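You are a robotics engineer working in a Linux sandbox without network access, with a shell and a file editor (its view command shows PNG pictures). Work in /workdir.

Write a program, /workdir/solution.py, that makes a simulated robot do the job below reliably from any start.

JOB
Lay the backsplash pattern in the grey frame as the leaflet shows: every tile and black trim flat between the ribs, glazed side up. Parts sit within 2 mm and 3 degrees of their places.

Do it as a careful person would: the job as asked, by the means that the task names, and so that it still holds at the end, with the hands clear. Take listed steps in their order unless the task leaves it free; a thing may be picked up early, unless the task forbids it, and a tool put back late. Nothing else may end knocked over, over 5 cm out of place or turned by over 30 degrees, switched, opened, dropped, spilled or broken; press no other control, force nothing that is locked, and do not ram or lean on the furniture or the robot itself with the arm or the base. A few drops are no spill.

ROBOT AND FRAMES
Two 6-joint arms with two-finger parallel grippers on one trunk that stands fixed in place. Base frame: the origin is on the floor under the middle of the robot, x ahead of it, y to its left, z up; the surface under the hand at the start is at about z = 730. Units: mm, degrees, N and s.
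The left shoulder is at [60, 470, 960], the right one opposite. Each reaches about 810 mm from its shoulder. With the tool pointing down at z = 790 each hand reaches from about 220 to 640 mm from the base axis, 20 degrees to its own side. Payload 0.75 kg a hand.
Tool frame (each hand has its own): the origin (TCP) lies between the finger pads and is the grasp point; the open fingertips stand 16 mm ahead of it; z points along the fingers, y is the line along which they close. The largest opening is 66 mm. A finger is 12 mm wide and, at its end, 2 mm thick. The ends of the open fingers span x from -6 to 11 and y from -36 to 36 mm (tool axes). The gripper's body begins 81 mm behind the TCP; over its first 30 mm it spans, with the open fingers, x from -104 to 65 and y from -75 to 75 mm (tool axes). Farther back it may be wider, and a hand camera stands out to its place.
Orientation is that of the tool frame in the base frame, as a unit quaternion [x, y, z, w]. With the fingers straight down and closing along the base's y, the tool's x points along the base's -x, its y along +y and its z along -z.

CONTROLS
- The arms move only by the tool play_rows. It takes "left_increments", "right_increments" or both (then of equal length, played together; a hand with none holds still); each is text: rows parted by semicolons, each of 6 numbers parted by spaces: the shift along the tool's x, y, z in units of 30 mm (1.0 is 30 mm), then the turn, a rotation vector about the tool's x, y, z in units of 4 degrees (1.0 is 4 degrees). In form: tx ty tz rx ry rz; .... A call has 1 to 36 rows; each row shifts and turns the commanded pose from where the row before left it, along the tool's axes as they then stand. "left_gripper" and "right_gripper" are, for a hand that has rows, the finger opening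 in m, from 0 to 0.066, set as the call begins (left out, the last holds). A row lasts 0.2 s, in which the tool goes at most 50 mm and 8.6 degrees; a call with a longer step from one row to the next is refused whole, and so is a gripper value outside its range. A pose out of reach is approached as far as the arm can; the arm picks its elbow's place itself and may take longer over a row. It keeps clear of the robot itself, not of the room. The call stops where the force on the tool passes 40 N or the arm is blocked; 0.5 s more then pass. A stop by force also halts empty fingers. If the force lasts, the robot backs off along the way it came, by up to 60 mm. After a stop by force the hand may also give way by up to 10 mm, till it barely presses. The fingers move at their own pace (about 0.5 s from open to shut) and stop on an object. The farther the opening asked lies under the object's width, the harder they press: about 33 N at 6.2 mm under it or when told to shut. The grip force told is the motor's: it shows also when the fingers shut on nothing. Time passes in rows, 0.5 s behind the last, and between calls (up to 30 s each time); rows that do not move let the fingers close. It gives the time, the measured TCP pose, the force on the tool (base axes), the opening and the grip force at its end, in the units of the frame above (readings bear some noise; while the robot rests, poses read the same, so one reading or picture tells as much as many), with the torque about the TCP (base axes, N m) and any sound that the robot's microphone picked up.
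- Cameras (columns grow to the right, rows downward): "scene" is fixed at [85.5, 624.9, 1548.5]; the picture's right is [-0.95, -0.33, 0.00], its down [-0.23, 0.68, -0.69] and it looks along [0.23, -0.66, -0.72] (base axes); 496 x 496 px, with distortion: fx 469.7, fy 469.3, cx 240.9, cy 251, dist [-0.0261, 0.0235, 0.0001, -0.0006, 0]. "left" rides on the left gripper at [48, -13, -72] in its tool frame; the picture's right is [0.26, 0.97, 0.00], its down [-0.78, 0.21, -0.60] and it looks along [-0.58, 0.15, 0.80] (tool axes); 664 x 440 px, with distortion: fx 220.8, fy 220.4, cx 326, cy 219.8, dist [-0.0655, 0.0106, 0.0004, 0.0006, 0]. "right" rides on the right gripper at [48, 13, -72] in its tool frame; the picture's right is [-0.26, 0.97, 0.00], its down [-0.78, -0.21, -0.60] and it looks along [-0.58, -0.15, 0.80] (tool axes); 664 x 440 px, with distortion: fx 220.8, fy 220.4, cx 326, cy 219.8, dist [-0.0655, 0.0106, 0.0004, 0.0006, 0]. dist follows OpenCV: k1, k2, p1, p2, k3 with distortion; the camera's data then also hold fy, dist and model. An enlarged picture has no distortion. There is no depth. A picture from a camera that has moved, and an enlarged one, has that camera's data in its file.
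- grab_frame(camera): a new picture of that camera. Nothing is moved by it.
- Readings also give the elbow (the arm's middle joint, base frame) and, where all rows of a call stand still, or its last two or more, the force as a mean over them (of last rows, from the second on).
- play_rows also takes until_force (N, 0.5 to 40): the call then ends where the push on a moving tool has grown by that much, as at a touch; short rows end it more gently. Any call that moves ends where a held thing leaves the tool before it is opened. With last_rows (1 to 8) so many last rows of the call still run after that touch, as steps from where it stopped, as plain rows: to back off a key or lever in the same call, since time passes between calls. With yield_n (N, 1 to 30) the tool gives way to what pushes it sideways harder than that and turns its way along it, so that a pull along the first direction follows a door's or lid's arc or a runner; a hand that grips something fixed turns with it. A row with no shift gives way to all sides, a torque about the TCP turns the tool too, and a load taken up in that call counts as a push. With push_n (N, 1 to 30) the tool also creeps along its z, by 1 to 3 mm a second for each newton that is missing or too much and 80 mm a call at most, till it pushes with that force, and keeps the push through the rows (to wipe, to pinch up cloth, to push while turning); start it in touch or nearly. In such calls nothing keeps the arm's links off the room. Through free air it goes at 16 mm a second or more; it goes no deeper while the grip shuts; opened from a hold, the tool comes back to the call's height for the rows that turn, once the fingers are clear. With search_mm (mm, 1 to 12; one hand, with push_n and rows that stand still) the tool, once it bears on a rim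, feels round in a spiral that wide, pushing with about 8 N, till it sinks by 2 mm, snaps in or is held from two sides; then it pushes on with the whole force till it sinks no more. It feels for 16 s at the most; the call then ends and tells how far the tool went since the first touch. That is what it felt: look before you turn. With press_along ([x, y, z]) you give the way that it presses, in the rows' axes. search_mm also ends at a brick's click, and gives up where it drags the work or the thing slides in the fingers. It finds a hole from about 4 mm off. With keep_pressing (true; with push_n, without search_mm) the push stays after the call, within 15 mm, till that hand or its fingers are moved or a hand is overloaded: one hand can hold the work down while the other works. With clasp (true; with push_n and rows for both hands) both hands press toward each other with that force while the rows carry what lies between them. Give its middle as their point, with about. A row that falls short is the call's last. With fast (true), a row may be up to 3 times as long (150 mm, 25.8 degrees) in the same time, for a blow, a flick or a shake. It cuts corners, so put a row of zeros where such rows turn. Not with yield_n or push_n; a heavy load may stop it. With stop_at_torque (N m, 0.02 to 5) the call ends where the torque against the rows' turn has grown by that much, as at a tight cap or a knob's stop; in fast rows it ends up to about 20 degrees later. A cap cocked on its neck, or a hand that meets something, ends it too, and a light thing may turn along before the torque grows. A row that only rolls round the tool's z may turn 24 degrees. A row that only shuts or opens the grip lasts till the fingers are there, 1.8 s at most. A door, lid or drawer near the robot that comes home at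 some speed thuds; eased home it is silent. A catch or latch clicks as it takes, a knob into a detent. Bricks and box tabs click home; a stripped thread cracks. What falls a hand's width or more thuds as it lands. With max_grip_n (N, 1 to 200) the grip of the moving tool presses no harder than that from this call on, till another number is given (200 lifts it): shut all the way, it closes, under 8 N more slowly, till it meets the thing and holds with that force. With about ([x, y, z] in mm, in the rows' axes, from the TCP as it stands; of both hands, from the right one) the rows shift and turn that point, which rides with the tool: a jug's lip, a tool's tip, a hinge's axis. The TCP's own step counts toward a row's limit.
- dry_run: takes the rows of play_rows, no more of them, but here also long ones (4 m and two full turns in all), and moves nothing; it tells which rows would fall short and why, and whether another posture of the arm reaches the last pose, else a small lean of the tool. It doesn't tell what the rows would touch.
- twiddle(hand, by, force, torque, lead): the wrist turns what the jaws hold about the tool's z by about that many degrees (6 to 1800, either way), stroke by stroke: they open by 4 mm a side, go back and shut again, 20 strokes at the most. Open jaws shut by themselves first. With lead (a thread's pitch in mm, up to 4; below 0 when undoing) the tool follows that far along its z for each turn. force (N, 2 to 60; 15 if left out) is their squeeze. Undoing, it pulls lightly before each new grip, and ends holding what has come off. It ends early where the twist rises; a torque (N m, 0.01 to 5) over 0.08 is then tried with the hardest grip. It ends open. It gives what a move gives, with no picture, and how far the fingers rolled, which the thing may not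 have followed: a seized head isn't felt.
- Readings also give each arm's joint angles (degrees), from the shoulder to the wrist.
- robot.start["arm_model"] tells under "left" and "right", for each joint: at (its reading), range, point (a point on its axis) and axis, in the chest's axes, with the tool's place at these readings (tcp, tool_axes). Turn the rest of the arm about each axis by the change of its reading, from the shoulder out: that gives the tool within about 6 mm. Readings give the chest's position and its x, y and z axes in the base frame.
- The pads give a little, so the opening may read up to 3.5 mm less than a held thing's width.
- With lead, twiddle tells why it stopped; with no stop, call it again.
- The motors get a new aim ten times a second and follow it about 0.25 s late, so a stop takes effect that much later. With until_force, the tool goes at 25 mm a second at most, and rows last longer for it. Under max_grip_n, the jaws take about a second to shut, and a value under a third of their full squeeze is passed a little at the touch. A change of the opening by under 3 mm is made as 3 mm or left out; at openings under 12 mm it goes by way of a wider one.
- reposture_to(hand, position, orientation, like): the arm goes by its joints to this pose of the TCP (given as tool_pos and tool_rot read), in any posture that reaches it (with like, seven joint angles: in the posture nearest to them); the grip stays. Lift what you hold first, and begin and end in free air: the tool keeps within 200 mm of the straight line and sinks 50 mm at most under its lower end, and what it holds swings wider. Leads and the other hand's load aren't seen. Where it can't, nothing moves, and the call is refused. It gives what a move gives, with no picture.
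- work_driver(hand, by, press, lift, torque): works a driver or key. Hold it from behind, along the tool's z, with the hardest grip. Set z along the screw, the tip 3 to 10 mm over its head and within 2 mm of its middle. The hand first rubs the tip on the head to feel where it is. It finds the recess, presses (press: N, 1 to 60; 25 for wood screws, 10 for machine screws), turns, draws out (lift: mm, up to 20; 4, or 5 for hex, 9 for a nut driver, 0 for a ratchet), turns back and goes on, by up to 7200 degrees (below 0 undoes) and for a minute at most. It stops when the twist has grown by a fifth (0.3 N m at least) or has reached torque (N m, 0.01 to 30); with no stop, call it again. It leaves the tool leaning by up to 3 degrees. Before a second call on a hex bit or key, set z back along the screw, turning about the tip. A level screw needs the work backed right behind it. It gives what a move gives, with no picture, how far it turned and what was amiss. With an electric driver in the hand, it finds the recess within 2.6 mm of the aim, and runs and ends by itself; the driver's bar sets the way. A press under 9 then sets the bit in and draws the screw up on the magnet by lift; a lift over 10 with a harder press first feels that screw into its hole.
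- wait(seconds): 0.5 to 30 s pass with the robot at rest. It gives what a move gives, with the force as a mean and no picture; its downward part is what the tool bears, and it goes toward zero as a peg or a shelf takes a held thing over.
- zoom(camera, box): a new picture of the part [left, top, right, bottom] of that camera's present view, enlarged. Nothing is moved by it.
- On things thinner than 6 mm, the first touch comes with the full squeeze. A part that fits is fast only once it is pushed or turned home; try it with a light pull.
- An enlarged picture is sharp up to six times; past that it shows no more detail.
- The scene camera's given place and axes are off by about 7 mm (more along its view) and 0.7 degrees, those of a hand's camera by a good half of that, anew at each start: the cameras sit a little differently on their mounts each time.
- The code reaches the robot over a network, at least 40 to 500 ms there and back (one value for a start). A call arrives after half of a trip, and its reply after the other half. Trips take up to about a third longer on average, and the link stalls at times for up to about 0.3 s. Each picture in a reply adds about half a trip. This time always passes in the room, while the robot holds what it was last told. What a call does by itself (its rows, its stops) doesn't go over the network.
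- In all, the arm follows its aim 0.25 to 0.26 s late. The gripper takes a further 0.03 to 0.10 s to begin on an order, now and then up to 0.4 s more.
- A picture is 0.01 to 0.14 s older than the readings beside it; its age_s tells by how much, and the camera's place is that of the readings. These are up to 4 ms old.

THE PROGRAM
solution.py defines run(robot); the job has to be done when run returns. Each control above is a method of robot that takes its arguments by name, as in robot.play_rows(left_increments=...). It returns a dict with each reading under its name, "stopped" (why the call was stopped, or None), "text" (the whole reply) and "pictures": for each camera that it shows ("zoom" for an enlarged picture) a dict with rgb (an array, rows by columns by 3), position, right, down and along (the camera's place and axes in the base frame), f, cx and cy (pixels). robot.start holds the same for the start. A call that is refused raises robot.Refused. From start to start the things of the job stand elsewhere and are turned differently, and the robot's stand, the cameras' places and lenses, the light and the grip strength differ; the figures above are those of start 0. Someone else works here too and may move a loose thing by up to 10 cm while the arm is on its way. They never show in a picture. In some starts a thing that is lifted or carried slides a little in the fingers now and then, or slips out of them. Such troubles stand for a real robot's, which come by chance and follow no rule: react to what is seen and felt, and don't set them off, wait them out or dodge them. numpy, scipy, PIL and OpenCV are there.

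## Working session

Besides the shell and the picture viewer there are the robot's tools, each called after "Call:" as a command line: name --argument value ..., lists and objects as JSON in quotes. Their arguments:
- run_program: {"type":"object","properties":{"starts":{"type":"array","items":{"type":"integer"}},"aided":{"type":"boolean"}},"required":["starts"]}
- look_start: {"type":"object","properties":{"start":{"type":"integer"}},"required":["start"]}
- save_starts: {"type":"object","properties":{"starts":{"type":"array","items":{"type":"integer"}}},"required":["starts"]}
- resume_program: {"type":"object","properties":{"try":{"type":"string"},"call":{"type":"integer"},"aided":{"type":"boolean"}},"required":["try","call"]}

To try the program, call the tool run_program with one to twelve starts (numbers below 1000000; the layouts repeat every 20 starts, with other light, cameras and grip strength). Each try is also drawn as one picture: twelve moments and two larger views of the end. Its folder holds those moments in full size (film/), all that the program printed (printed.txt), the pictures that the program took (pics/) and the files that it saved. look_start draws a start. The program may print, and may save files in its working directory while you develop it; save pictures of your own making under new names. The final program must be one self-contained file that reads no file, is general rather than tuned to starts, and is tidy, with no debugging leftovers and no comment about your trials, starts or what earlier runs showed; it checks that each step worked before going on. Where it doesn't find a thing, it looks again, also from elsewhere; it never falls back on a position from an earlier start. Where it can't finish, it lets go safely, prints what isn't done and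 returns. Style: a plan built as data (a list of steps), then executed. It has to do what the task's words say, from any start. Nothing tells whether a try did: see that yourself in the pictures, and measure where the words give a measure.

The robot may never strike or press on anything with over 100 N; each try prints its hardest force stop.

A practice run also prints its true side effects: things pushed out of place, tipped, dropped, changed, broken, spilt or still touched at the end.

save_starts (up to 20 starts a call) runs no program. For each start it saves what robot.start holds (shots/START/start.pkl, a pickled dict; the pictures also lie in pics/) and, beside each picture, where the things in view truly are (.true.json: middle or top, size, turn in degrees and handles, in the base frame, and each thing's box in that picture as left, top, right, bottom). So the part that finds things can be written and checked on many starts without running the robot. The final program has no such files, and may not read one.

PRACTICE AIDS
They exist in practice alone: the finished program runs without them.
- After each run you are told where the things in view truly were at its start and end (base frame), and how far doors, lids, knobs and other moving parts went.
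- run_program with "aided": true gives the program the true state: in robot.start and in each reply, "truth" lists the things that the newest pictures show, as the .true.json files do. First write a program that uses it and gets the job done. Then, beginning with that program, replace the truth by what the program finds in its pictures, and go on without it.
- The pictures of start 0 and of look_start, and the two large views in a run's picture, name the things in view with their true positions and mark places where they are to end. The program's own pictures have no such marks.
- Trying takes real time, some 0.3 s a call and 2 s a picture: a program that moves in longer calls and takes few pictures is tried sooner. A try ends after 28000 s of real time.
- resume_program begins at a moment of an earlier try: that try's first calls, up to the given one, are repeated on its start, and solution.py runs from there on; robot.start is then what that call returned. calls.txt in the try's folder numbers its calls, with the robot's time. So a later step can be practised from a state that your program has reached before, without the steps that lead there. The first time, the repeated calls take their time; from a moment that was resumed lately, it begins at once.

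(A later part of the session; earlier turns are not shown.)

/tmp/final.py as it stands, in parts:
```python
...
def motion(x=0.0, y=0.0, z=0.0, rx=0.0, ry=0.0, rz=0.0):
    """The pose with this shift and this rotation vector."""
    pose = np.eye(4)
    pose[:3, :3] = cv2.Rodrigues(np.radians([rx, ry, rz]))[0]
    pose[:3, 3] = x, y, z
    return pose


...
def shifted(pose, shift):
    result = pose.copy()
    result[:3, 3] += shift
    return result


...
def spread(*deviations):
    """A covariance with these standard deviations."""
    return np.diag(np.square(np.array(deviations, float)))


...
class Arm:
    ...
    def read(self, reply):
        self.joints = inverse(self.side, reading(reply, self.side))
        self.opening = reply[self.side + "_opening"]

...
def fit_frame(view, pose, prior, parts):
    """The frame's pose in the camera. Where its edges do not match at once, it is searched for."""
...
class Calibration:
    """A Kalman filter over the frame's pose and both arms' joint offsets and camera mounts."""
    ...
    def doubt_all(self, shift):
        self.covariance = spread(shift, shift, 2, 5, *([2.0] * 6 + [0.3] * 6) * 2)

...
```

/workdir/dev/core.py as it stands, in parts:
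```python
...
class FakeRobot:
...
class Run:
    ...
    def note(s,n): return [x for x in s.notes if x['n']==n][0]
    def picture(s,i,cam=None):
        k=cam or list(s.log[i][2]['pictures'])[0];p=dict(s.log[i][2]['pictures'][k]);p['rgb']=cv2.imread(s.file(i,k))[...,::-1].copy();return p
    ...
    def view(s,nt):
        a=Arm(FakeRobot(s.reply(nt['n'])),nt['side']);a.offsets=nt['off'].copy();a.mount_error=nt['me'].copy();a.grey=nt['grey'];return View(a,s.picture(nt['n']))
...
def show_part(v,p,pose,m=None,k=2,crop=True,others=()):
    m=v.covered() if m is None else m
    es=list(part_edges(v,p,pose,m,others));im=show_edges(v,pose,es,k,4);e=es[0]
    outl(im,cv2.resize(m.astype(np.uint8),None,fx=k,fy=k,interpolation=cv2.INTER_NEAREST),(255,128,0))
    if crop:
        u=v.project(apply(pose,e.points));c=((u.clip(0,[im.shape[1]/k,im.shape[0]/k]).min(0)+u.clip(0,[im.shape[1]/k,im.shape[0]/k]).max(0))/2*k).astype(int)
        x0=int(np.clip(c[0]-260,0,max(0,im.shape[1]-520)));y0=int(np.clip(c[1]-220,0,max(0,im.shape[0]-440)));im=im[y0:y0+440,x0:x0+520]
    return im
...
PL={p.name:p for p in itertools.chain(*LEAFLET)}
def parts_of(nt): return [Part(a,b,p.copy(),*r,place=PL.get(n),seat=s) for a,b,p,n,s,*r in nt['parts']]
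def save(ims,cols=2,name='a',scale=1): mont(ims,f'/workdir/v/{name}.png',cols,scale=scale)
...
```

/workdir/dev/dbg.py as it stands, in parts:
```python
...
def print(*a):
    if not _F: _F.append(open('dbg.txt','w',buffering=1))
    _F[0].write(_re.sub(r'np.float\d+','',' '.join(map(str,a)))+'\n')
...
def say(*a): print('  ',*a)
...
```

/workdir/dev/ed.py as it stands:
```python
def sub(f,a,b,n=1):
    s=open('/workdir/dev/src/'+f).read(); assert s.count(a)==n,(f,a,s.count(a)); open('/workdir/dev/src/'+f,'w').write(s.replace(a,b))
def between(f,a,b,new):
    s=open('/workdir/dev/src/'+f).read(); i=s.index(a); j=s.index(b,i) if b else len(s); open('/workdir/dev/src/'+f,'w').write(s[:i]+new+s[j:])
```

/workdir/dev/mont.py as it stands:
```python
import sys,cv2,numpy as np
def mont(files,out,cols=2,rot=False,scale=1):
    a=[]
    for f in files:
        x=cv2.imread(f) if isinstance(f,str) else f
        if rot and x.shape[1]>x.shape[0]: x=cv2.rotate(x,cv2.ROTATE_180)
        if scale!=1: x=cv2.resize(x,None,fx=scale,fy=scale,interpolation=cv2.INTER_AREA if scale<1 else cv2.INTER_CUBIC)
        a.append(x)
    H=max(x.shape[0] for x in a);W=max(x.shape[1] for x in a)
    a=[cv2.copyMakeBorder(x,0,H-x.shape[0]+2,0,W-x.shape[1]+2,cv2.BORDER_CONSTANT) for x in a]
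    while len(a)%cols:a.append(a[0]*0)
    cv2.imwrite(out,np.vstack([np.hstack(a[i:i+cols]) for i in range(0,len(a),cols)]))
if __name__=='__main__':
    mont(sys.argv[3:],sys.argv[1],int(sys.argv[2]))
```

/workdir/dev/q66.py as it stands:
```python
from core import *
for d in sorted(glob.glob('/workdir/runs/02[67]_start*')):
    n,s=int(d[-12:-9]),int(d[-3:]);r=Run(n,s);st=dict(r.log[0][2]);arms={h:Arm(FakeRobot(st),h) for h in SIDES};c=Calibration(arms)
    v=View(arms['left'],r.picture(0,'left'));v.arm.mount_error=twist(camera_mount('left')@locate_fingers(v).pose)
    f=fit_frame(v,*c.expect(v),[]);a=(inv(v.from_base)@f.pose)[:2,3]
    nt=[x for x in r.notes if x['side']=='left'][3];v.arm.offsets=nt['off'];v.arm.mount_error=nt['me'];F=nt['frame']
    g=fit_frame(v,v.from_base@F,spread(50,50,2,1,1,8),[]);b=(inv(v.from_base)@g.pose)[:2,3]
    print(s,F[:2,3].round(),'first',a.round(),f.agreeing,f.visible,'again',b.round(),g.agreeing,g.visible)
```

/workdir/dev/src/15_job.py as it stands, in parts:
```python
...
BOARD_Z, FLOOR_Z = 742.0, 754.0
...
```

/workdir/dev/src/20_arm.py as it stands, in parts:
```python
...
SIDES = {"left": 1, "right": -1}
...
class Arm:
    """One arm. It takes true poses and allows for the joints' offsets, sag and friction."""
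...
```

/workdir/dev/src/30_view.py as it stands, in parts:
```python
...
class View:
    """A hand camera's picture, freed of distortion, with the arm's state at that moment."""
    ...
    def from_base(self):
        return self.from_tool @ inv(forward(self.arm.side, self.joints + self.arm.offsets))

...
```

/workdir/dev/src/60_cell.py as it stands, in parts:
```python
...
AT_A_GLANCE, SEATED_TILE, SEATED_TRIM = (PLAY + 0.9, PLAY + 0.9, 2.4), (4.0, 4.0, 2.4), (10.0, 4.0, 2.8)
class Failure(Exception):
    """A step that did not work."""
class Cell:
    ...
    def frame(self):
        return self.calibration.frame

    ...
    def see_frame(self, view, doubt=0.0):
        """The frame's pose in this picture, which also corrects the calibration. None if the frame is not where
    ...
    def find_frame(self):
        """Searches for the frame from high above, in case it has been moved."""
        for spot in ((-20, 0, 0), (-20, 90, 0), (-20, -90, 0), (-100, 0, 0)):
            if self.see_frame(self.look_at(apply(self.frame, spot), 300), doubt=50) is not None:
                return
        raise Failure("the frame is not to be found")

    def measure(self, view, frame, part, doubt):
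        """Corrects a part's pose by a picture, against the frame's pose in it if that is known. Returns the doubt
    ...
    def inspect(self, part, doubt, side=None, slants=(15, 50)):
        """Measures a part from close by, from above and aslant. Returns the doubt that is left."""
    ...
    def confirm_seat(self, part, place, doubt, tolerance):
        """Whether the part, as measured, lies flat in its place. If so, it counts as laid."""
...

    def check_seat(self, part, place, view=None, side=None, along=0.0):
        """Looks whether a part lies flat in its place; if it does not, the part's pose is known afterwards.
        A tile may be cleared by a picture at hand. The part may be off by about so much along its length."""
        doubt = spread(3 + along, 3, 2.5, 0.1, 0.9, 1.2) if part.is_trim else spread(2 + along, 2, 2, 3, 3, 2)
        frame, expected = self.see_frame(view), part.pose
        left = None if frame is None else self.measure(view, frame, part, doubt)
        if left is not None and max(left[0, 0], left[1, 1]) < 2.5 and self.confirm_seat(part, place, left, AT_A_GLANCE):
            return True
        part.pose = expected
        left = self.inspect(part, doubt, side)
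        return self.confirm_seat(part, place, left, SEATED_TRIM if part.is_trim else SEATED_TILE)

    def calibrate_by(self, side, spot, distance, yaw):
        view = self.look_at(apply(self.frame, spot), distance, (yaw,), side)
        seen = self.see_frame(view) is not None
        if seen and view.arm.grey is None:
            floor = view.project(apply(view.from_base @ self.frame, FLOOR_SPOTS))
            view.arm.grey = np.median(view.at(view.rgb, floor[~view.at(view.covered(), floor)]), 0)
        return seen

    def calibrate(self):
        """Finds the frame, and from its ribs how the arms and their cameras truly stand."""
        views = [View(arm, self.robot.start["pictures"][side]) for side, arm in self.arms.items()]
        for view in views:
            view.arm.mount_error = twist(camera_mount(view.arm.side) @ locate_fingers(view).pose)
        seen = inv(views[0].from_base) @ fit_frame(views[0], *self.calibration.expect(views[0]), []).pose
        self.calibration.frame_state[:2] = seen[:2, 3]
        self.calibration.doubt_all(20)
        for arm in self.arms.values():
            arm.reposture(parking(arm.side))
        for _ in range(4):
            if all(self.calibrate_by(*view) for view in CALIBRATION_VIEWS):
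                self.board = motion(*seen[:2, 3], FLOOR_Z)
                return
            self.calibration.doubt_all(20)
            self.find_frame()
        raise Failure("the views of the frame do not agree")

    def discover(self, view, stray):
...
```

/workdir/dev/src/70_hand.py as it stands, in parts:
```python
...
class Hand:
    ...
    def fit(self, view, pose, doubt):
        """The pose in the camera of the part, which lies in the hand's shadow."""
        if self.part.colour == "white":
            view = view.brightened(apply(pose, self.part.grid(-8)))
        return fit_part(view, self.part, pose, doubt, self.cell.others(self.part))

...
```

```bash
cd /workdir/dev; cat > q67.py <<'E'
from core import *
r=Run(27,104);ims=[]
ns=[x['n'] for x in r.notes if 735<=x['n']<=750];print(ns)
for n in ns[:6]:
    nt=r.note(n);v=r.view(nt);ps=parts_of(nt)
    c=[p for p in ps if p.kind==('green','long') and not p.place]
    if not c: continue
    p=c[0];pl=PL['green long tile at row 3, column 1'];pose=nt['frame']@pl.pose
    ims.append(show_part(v,p,v.from_base@pose,others=ps,crop=True,k=3));print(n)
save(ims,3)
E
python3 q67.py
```

```text
[736, 739, 741, 743, 745, 747, 749]Traceback (most recent call last):
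  File "/workdir/dev/q67.py", line 9, in <module>
    ims.append(show_part(v,p,v.from_base@pose,others=ps,crop=True,k=3));print(n)
               ~~~~~~~~~^^^^^^^^^^^^^^^^^^^^^^^^^^^^^^^^^^^^^^^^^^^^^^
  File "/workdir/dev/core.py", line 51, in show_part
    u=v.project(apply(pose,e.points));c=((u.clip(0,[im.shape[1]/k,im.shape[0]/k]).min(0)+u.clip(0,[im.shape[1]/k,im.shape[0]/k]).max(0))/2*k).astype(int)
                                          ~~~~~~~~~~~~~~~~~~~~~~~~~~~~~~~~~~~~~~~~~~~^^^
    return umr_minimum(a, axis, None, out, keepdims, initial, where)
ValueError: zero-size array to reduction operation minimum which has no identity
```

View /workdir/v/a.png

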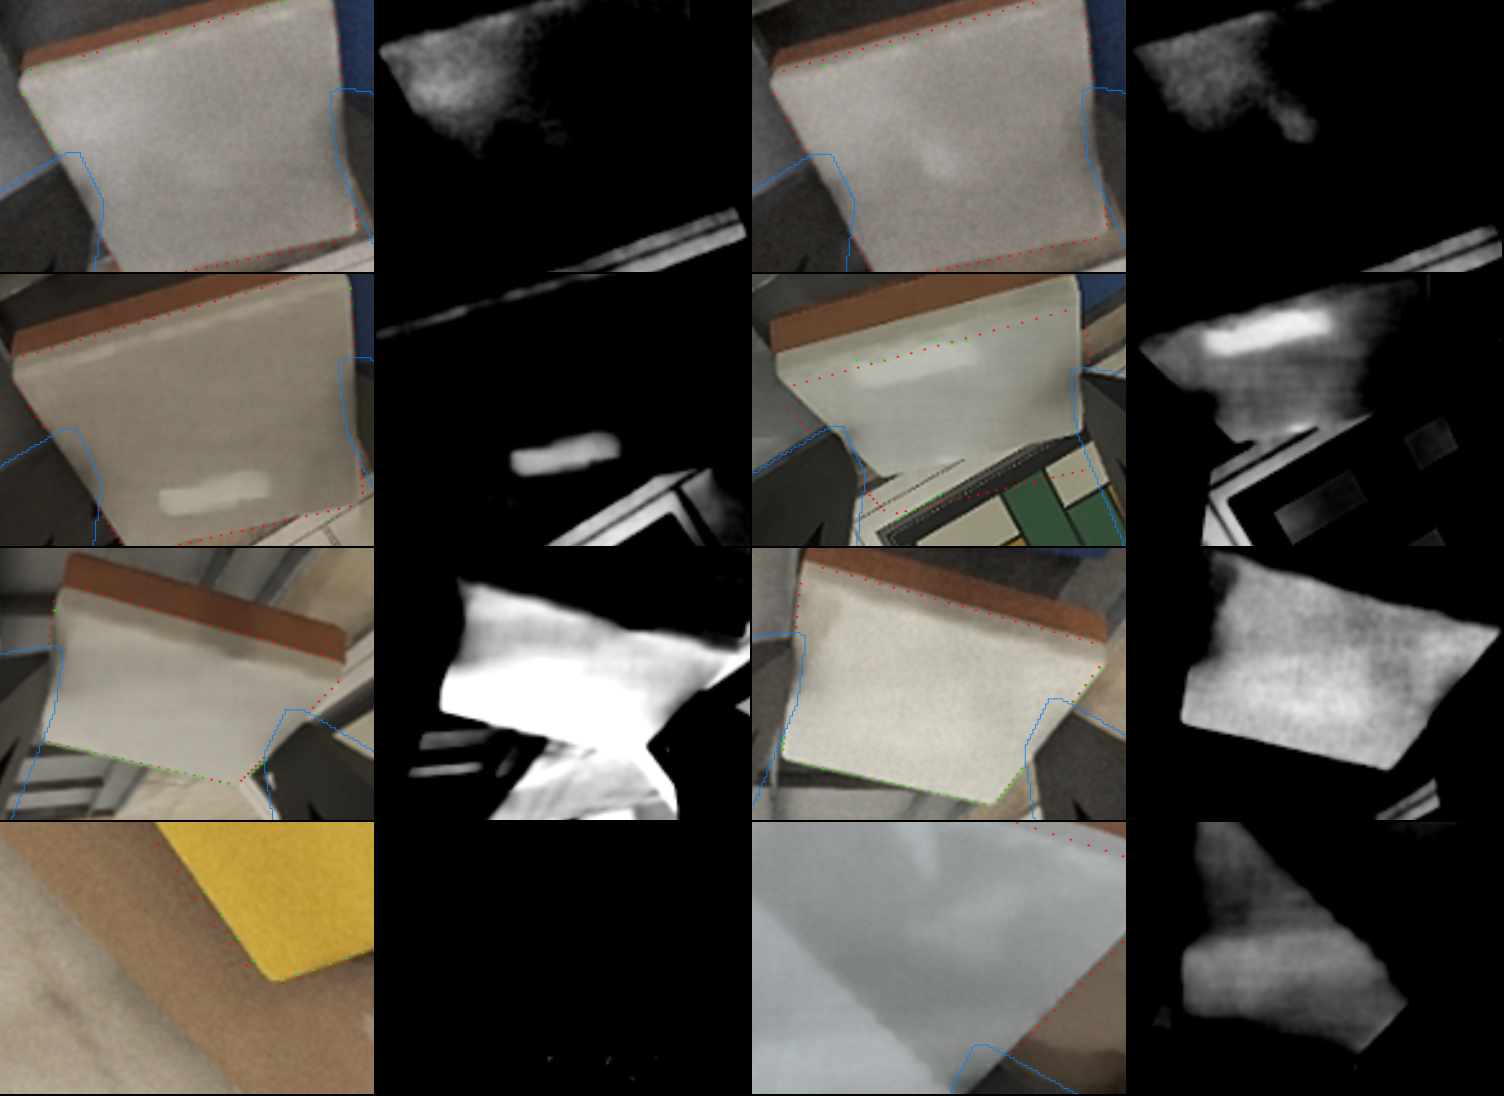

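```bash
cd /workdir/dev; cat > q67.py <<'E'
from core import *
r=Run(27,104);ims=[]
ns=[x['n'] for x in r.notes if 735<=x['n']<=750];print(ns)
for n in ns[:7]:
    nt=r.note(n);v=r.view(nt);ps=parts_of(nt)
    c=[p for p in ps if p.kind==('green','long') and not p.place]
    if not c: continue
    p=c[0];pl=PL['green long tile at row 3, column 1'];pose=nt['frame']@pl.pose
    try: ims.append(show_part(v,p,v.from_base@pose,others=ps,crop=False,k=3)[100:1000,400:1600]);print(n)
    except Exception as e: print(n,e)
save(ims,2,scale=0.7)
E
python3 q67.py
```

```text
[736, 739, 741, 743, 745, 747, 749]
739
749
```

View /workdir/v/a.png

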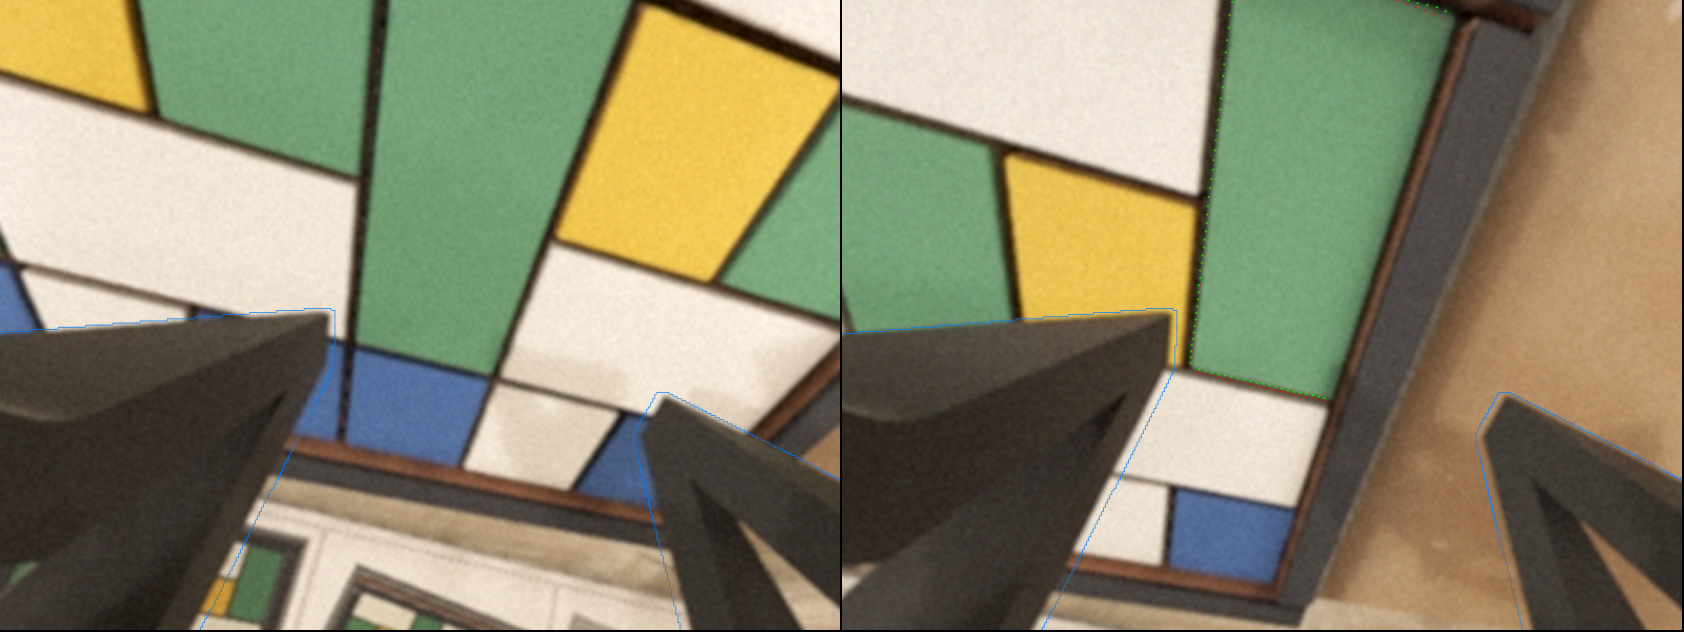

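```bash
cd /workdir/dev; cat > q68.py <<'E'
import glob,re,numpy as np,sys
np.set_printoptions(precision=2,suppress=True,linewidth=200)
from collections import defaultdict
D=defaultdict(list)
for d in sorted(glob.glob(f'/workdir/runs/{sys.argv[1]}_start*')):
    L=open(d+'/dbg.txt').read().split('\n');cps=[i for i,l in enumerate(L) if l.startswith('checkpoint')]
    last=max([i for i,l in enumerate(L) if 'SEAT near trim' in l and i<(cps[-1] if cps else 0)] or [0])
    fin=next((i for i,l in enumerate(L) if 'SEAT near trim' in l and any(x.startswith('checkpoint') for x in L[i+1:i+2])),None)
    for i,l in enumerate(L):
        m=re.match(r'\s+SEAT (.*?) \[(.*?)\] \[(.*?)\] \[(.*?)\]',l)
        if m:
            v=np.array(m[2].split(),float);D[('trim' if 'trim' in m[1] else 'tile',fin is not None and i>fin)].append((v,m[1],d[-3:]))
for k,vs in D.items():
    a=np.array([v[0] for v in vs]);print(k,len(a),'p50',np.percentile(a,50,0),'p90',np.percentile(a,90,0),'p99',np.percentile(a,99,0))
    if k[1] or k[0]=='trim':
        for v in sorted(vs,key=lambda v:-v[0][2])[:12]: print('    ',*v)
E
python3 q68.py '02[67]'; python3 q66.py
```

```text
('tile', False) 283 p50 [0.47 0.36 0.7 ] p90 [1.42 0.66 1.32] p99 [6.24 2.32 5.12]
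('trim', False) 130 p50 [13.18  0.89  5.38] p90 [109.65   2.4    7.93] p99 [112.84   4.15   8.87]
     [108.73   0.79   8.91] near trim 157
     [109.35   0.84   8.9 ] near trim 119
     [110.48   0.6    8.78] near trim 113
     [108.54   1.56   8.7 ] near trim 117
     [112.27   2.37   8.28] far trim 112
     [109.56   1.82   8.27] far trim 105
     [66.27  4.28  8.26] left trim 106
     [112.37   3.09   8.14] far trim 109
     [110.81   1.6    8.12] far trim 147
     [66.84  2.1   8.09] right trim 102
     [111.43   2.88   7.99] far trim 157
     [63.98  1.44  7.96] right trim 109
('tile', True) 255 p50 [0.4  0.37 0.82] p90 [1.14 0.76 1.63] p99 [1.86 1.43 2.72]
     [1.07 1.07 4.16] green long tile at row 3, column 1 104
     [0.9  0.31 2.9 ] green long tile at row 3, column 1 104
     [0.92 0.47 2.87] white long tile at row 4, column 2 157
     [0.24 0.47 2.6 ] green long tile at row 3, column 1 157
     [0.46 0.08 2.44] yellow square tile at row 3, column 2 104
     [0.73 0.34 2.35] green long tile at row 2, column 3 109
     [0.93 0.35 2.18] green long tile at row 2, column 3 104
     [0.41 0.63 2.14] green long tile at row 3, column 1 113
     [0.22 0.43 2.11] green long tile at row 2, column 6 108
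     [0.05 0.1  2.08] green long tile at row 2, column 3 106
     [0.24 0.46 2.06] green long tile at row 2, column 3 103
     [0.71 0.56 2.03] white long tile at row 4, column 2 107
('trim', True) 60 p50 [0.35 0.67 0.63] p90 [0.81 1.07 1.03] p99 [7.37 1.65 1.55]
     [0.38 1.02 1.59] far trim 109
     [0.6  0.87 1.53] near trim 112
     [0.14 0.6  1.16] near trim 119
     [0.1  0.98 1.11] far trim 105
     [0.26 0.71 1.08] near trim 109
     [0.35 0.38 1.04] near trim 124
     [0.31 1.   1.03] near trim 113
     [0.64 0.59 0.99] near trim 105
     [0.53 0.75 0.93] near trim 107
     [0.13 0.42 0.93] near trim 157
     [0.23 1.52 0.9 ] far trim 117
     [1.22 0.43 0.85] near trim 106
102 [452.  95.] first [450.  78.] 422 649 again [443.  93.] 439 651
103 [409.  42.] first [407.  30.] 485 729 again [408.  41.] 486 731
104 [554.  94.] first [552.  83.] 269 473 again [545.  95.] 306 489
105 [458.  45.] first [459.  38.] 517 618 again [458.  45.] 517 618
106 [411. -60.] first [414. -58.] 465 621 again [410. -62.] 464 621
107 [561.  87.] first [558.  94.] 453 565 again [558.  84.] 453 564
108 [402.  46.] first [409.  26.] 463 658 again [401.  44.] 434 658
109 [506.  33.] first [501.  53.] 418 591 again [495.  33.] 422 592
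112 [456. -14.] first [462.  -5.] 449 696 again [454. -15.] 446 695
113 [557.  42.] first [541.  35.] 353 453 again [557.  44.] 353 451
114 [508.  38.] first [500.  57.] 435 597 again [496.  39.] 406 612
117 [556.  32.] first [533.  58.] 339 449 again [544.  32.] 319 458
104 [554.  94.] first [552.  83.] 269 473 again [546.  96.] 286 480
107 [561.  88.] first [559.  94.] 455 564 again [558.  85.] 453 563
117 [557.  33.] first [532.  58.] 344 453 again [538.  32.] 337 450
119 [524.   9.] first [481. -17.] 390 527 again [505.  -5.] 386 524
124 [553.  95.] first [547.  81.] 357 521 again [554.  93.] 397 517
133 [557.  42.] first [479.  33.] 348 560 again [544.  47.] 303 413
147 [561.  88.] first [556.  94.] 498 590 again [560.  87.] 498 591
157 [556.  33.] first [546.  56.] 429 549 again [545.  31.] 455 597
```

```bash
cd /workdir/dev; cat > q69.py <<'E'
from core import *
rng=np.random.default_rng(1)
for d in sorted(glob.glob('/workdir/runs/02[67]_start*')):
    n,s=int(d[-12:-9]),int(d[-3:]);r=Run(n,s);st=dict(r.log[0][2]);arms={h:Arm(FakeRobot(st),h) for h in SIDES};c=Calibration(arms)
    v=View(arms['left'],r.picture(0,'left'))
    nt=[x for x in r.notes if x['side']=='left'][3];v.arm.offsets=nt['off'];v.arm.mount_error=nt['me'];F=nt['frame'];out=[]
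    a=rng.uniform(0,6.3);sh=rng.uniform(30,100)*np.array([np.cos(a),np.sin(a),0])
    for G in (F,shifted(F,sh)):
        for dd in (8,50):
            g=fit_frame(v,v.from_base@G,spread(dd,dd,2,1,1,dd/6),[]);b=(inv(v.from_base)@g.pose)[:2,3]
            out.append(f'{(b-F[:2,3]).round()} {g.support:.2f} {g.agreeing}')
    print(s,sh[:2].round(),' | '.join(out))
E
python3 q69.py
```

```text
102 [-96.  -8.] [-9. -2.] 0.68 439 | [-9. -2.] 0.67 439 | [-99.  -2.] 0.45 326 | [-7. -2.] 0.62 402
103 [59. 76.] [-1. -1.] 0.66 484 | [-1. -1.] 0.66 486 | [49. 94.] 0.30 213 | [-1. -1.] 0.66 485
104 [-23.  55.] [-10.   2.] 0.63 308 | [-10.   2.] 0.63 308 | [-6. 49.] 0.44 239 | [-7.  1.] 0.59 284
105 [ 28. -51.] [-0.  0.] 0.84 517 | [-0.  0.] 0.84 517 | [  1. -48.] 0.65 370 | [-0.  0.] 0.84 517
106 [-30. -10.] [-1. -1.] 0.75 463 | [-1. -1.] 0.75 463 | [-1. -1.] 0.75 463 | [-1. -1.] 0.75 464
107 [  2. -68.] [-3. -3.] 0.80 454 | [-3. -3.] 0.80 454 | [  5. -53.] 0.58 258 | [-3. -3.] 0.81 455
108 [-41.  74.] [-2. -2.] 0.66 434 | [-2. -2.] 0.66 434 | [-3. 93.] 0.38 269 | [-2. -2.] 0.65 425
109 [-21.  58.] [-11.  -0.] 0.72 424 | [-11.  -0.] 0.71 421 | [-13.  48.] 0.49 312 | [-11.  -0.] 0.71 420
112 [39. 44.] [-1. -2.] 0.64 447 | [-1. -2.] 0.64 444 | [ 1. 44.] 0.48 340 | [-1. -2.] 0.64 446
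113 [14. 46.] [-1.  2.] 0.78 353 | [-1.  2.] 0.78 351 | [-1.  2.] 0.78 353 | [-1.  2.] 0.78 353
114 [  1. -50.] [-12.   1.] 0.72 439 | [-11.   0.] 0.67 410 | [ -8. -52.] 0.52 239 | [-13.   2.] 0.74 440
117 [-98.   8.] [-12.  -1.] 0.70 321 | [-12.  -0.] 0.73 333 | [-99.   5.] 0.53 331 | [-100.    5.] 0.53 331
104 [ 79. -18.] [-9.  2.] 0.58 282 | [-10.   2.] 0.59 283 | [46.  3.] 0.37 130 | [-9.  2.] 0.58 281
107 [-48. -13.] [-3. -3.] 0.81 452 | [-3. -3.] 0.80 453 | [-53.  -5.] 0.69 436 | [-3. -3.] 0.81 454
117 [52. 83.] [-12.  -1.] 0.70 320 | [-12.  -1.] 0.70 320 | [47. 92.] 0.44 163 | [-12.  -1.] 0.68 311
119 [-38.  -4.] [-19. -13.] 0.74 386 | [-19. -13.] 0.73 384 | [-19. -13.] 0.73 385 | [-19. -13.] 0.73 385
124 [-60. -60.] [-10.   1.] 0.74 390 | [-10.   1.] 0.74 390 | [-54. -58.] 0.42 216 | [-7.  1.] 0.67 350
133 [-71. -62.] [-11.   2.] 0.73 313 | [-11.   2.] 0.72 309 | [-98. -52.] 0.42 234 | [-13.   4.] 0.73 303
147 [65. 17.] [-1. -2.] 0.84 499 | [-1. -2.] 0.84 498 | [46. -2.] 0.51 271 | [-1. -2.] 0.85 501
157 [-33.   8.] [-11.  -1.] 0.76 456 | [-11.  -1.] 0.76 455 | [-11.  -1.] 0.77 461 | [-11.  -1.] 0.77 460
```

```bash
cd /workdir/dev; cp -r src src_old6; cat > /tmp/e.py <<'E'
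import sys; sys.path.insert(0,'/workdir/dev')
from ed import *
sub('60_cell.py','''                self.board = motion(*seen[:2, 3], FLOOR_Z)
                return
            self.calibration.doubt_all(20)
            self.find_frame()
        raise Failure("the views of the frame do not agree")
''','''                return self.locate_board(views[0])
            self.calibration.doubt_all(20)
            self.find_frame()
        raise Failure("the views of the frame do not agree")

    def locate_board(self, first_view):
        """The board lies round the spot where the frame stood in the first picture; it may have been moved since."""
        fits = [fit_frame(first_view, first_view.from_base @ self.frame, spread(shift, shift, 2, 1, 1, shift / 6), [])
                for shift in (8, 50)]
        stood = inv(first_view.from_base) @ max(fits, key=lambda fit: fit.support).pose
        self.board = motion(*stood[:2, 3], FLOOR_Z)
        say("board", self.board[:2, 3], "frame", self.frame[:2, 3], [round(fit.support, 2) for fit in fits])  # DEV
''')
between('60_cell.py','    def check_seat(','    def calibrate_by(','''    def check_seat(self, part, place, view=None, side=None, along=0.0):
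        """Looks whether a part lies flat in its place; if it does not, the part's pose is known afterwards.
        A tile may be cleared by a picture at hand, the more readily if it has been seen flat there before. The part
        may be off by about so much along its length."""
        doubt = spread(3 + along, 3, 2.5, 0.1, 0.9, 1.2) if part.is_trim else spread(2 + along, 2, 2, 3, 3, 2)
        glance = spread(1.5, 1.5, 0.5, 0.5, 0.4, 2) if part.place else doubt
        part.place, frame, expected = None, self.see_frame(view), part.pose
        left = None if frame is None else self.measure(view, frame, part, glance)
        if left is not None and max(left[0, 0], left[1, 1]) < 2.5 and self.confirm_seat(part, place, left, AT_A_GLANCE):
            return True
        part.pose = expected
        left = self.inspect(part, doubt, side)
        return self.confirm_seat(part, place, left, SEATED_TRIM if part.is_trim else SEATED_TILE)

''')
E
python3 /tmp/e.py; grep -n "def check_seat" -A16 src/60_cell.py
```

```text
132:    def check_seat(self, part, place, view=None, side=None, along=0.0):
133-        """Looks whether a part lies flat in its place; if it does not, the part's pose is known afterwards.
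134-        A tile may be cleared by a picture at hand, the more readily if it has been seen flat there before. The part
135-        may be off by about so much along its length."""
136-        doubt = spread(3 + along, 3, 2.5, 0.1, 0.9, 1.2) if part.is_trim else spread(2 + along, 2, 2, 3, 3, 2)
137-        glance = spread(1.5, 1.5, 0.5, 0.5, 0.4, 2) if part.place else doubt
138-        part.place, frame, expected = None, self.see_frame(view), part.pose
139-        left = None if frame is None else self.measure(view, frame, part, glance)
140-        if left is not None and max(left[0, 0], left[1, 1]) < 2.5 and self.confirm_seat(part, place, left, AT_A_GLANCE):
141-            return True
142-        part.pose = expected
143-        left = self.inspect(part, doubt, side)
144-        return self.confirm_seat(part, place, left, SEATED_TRIM if part.is_trim else SEATED_TILE)
145-
146-    def calibrate_by(self, side, spot, distance, yaw):
147-        view = self.look_at(apply(self.frame, spot), distance, (yaw,), side)
148-        seen = self.see_frame(view) is not None
```

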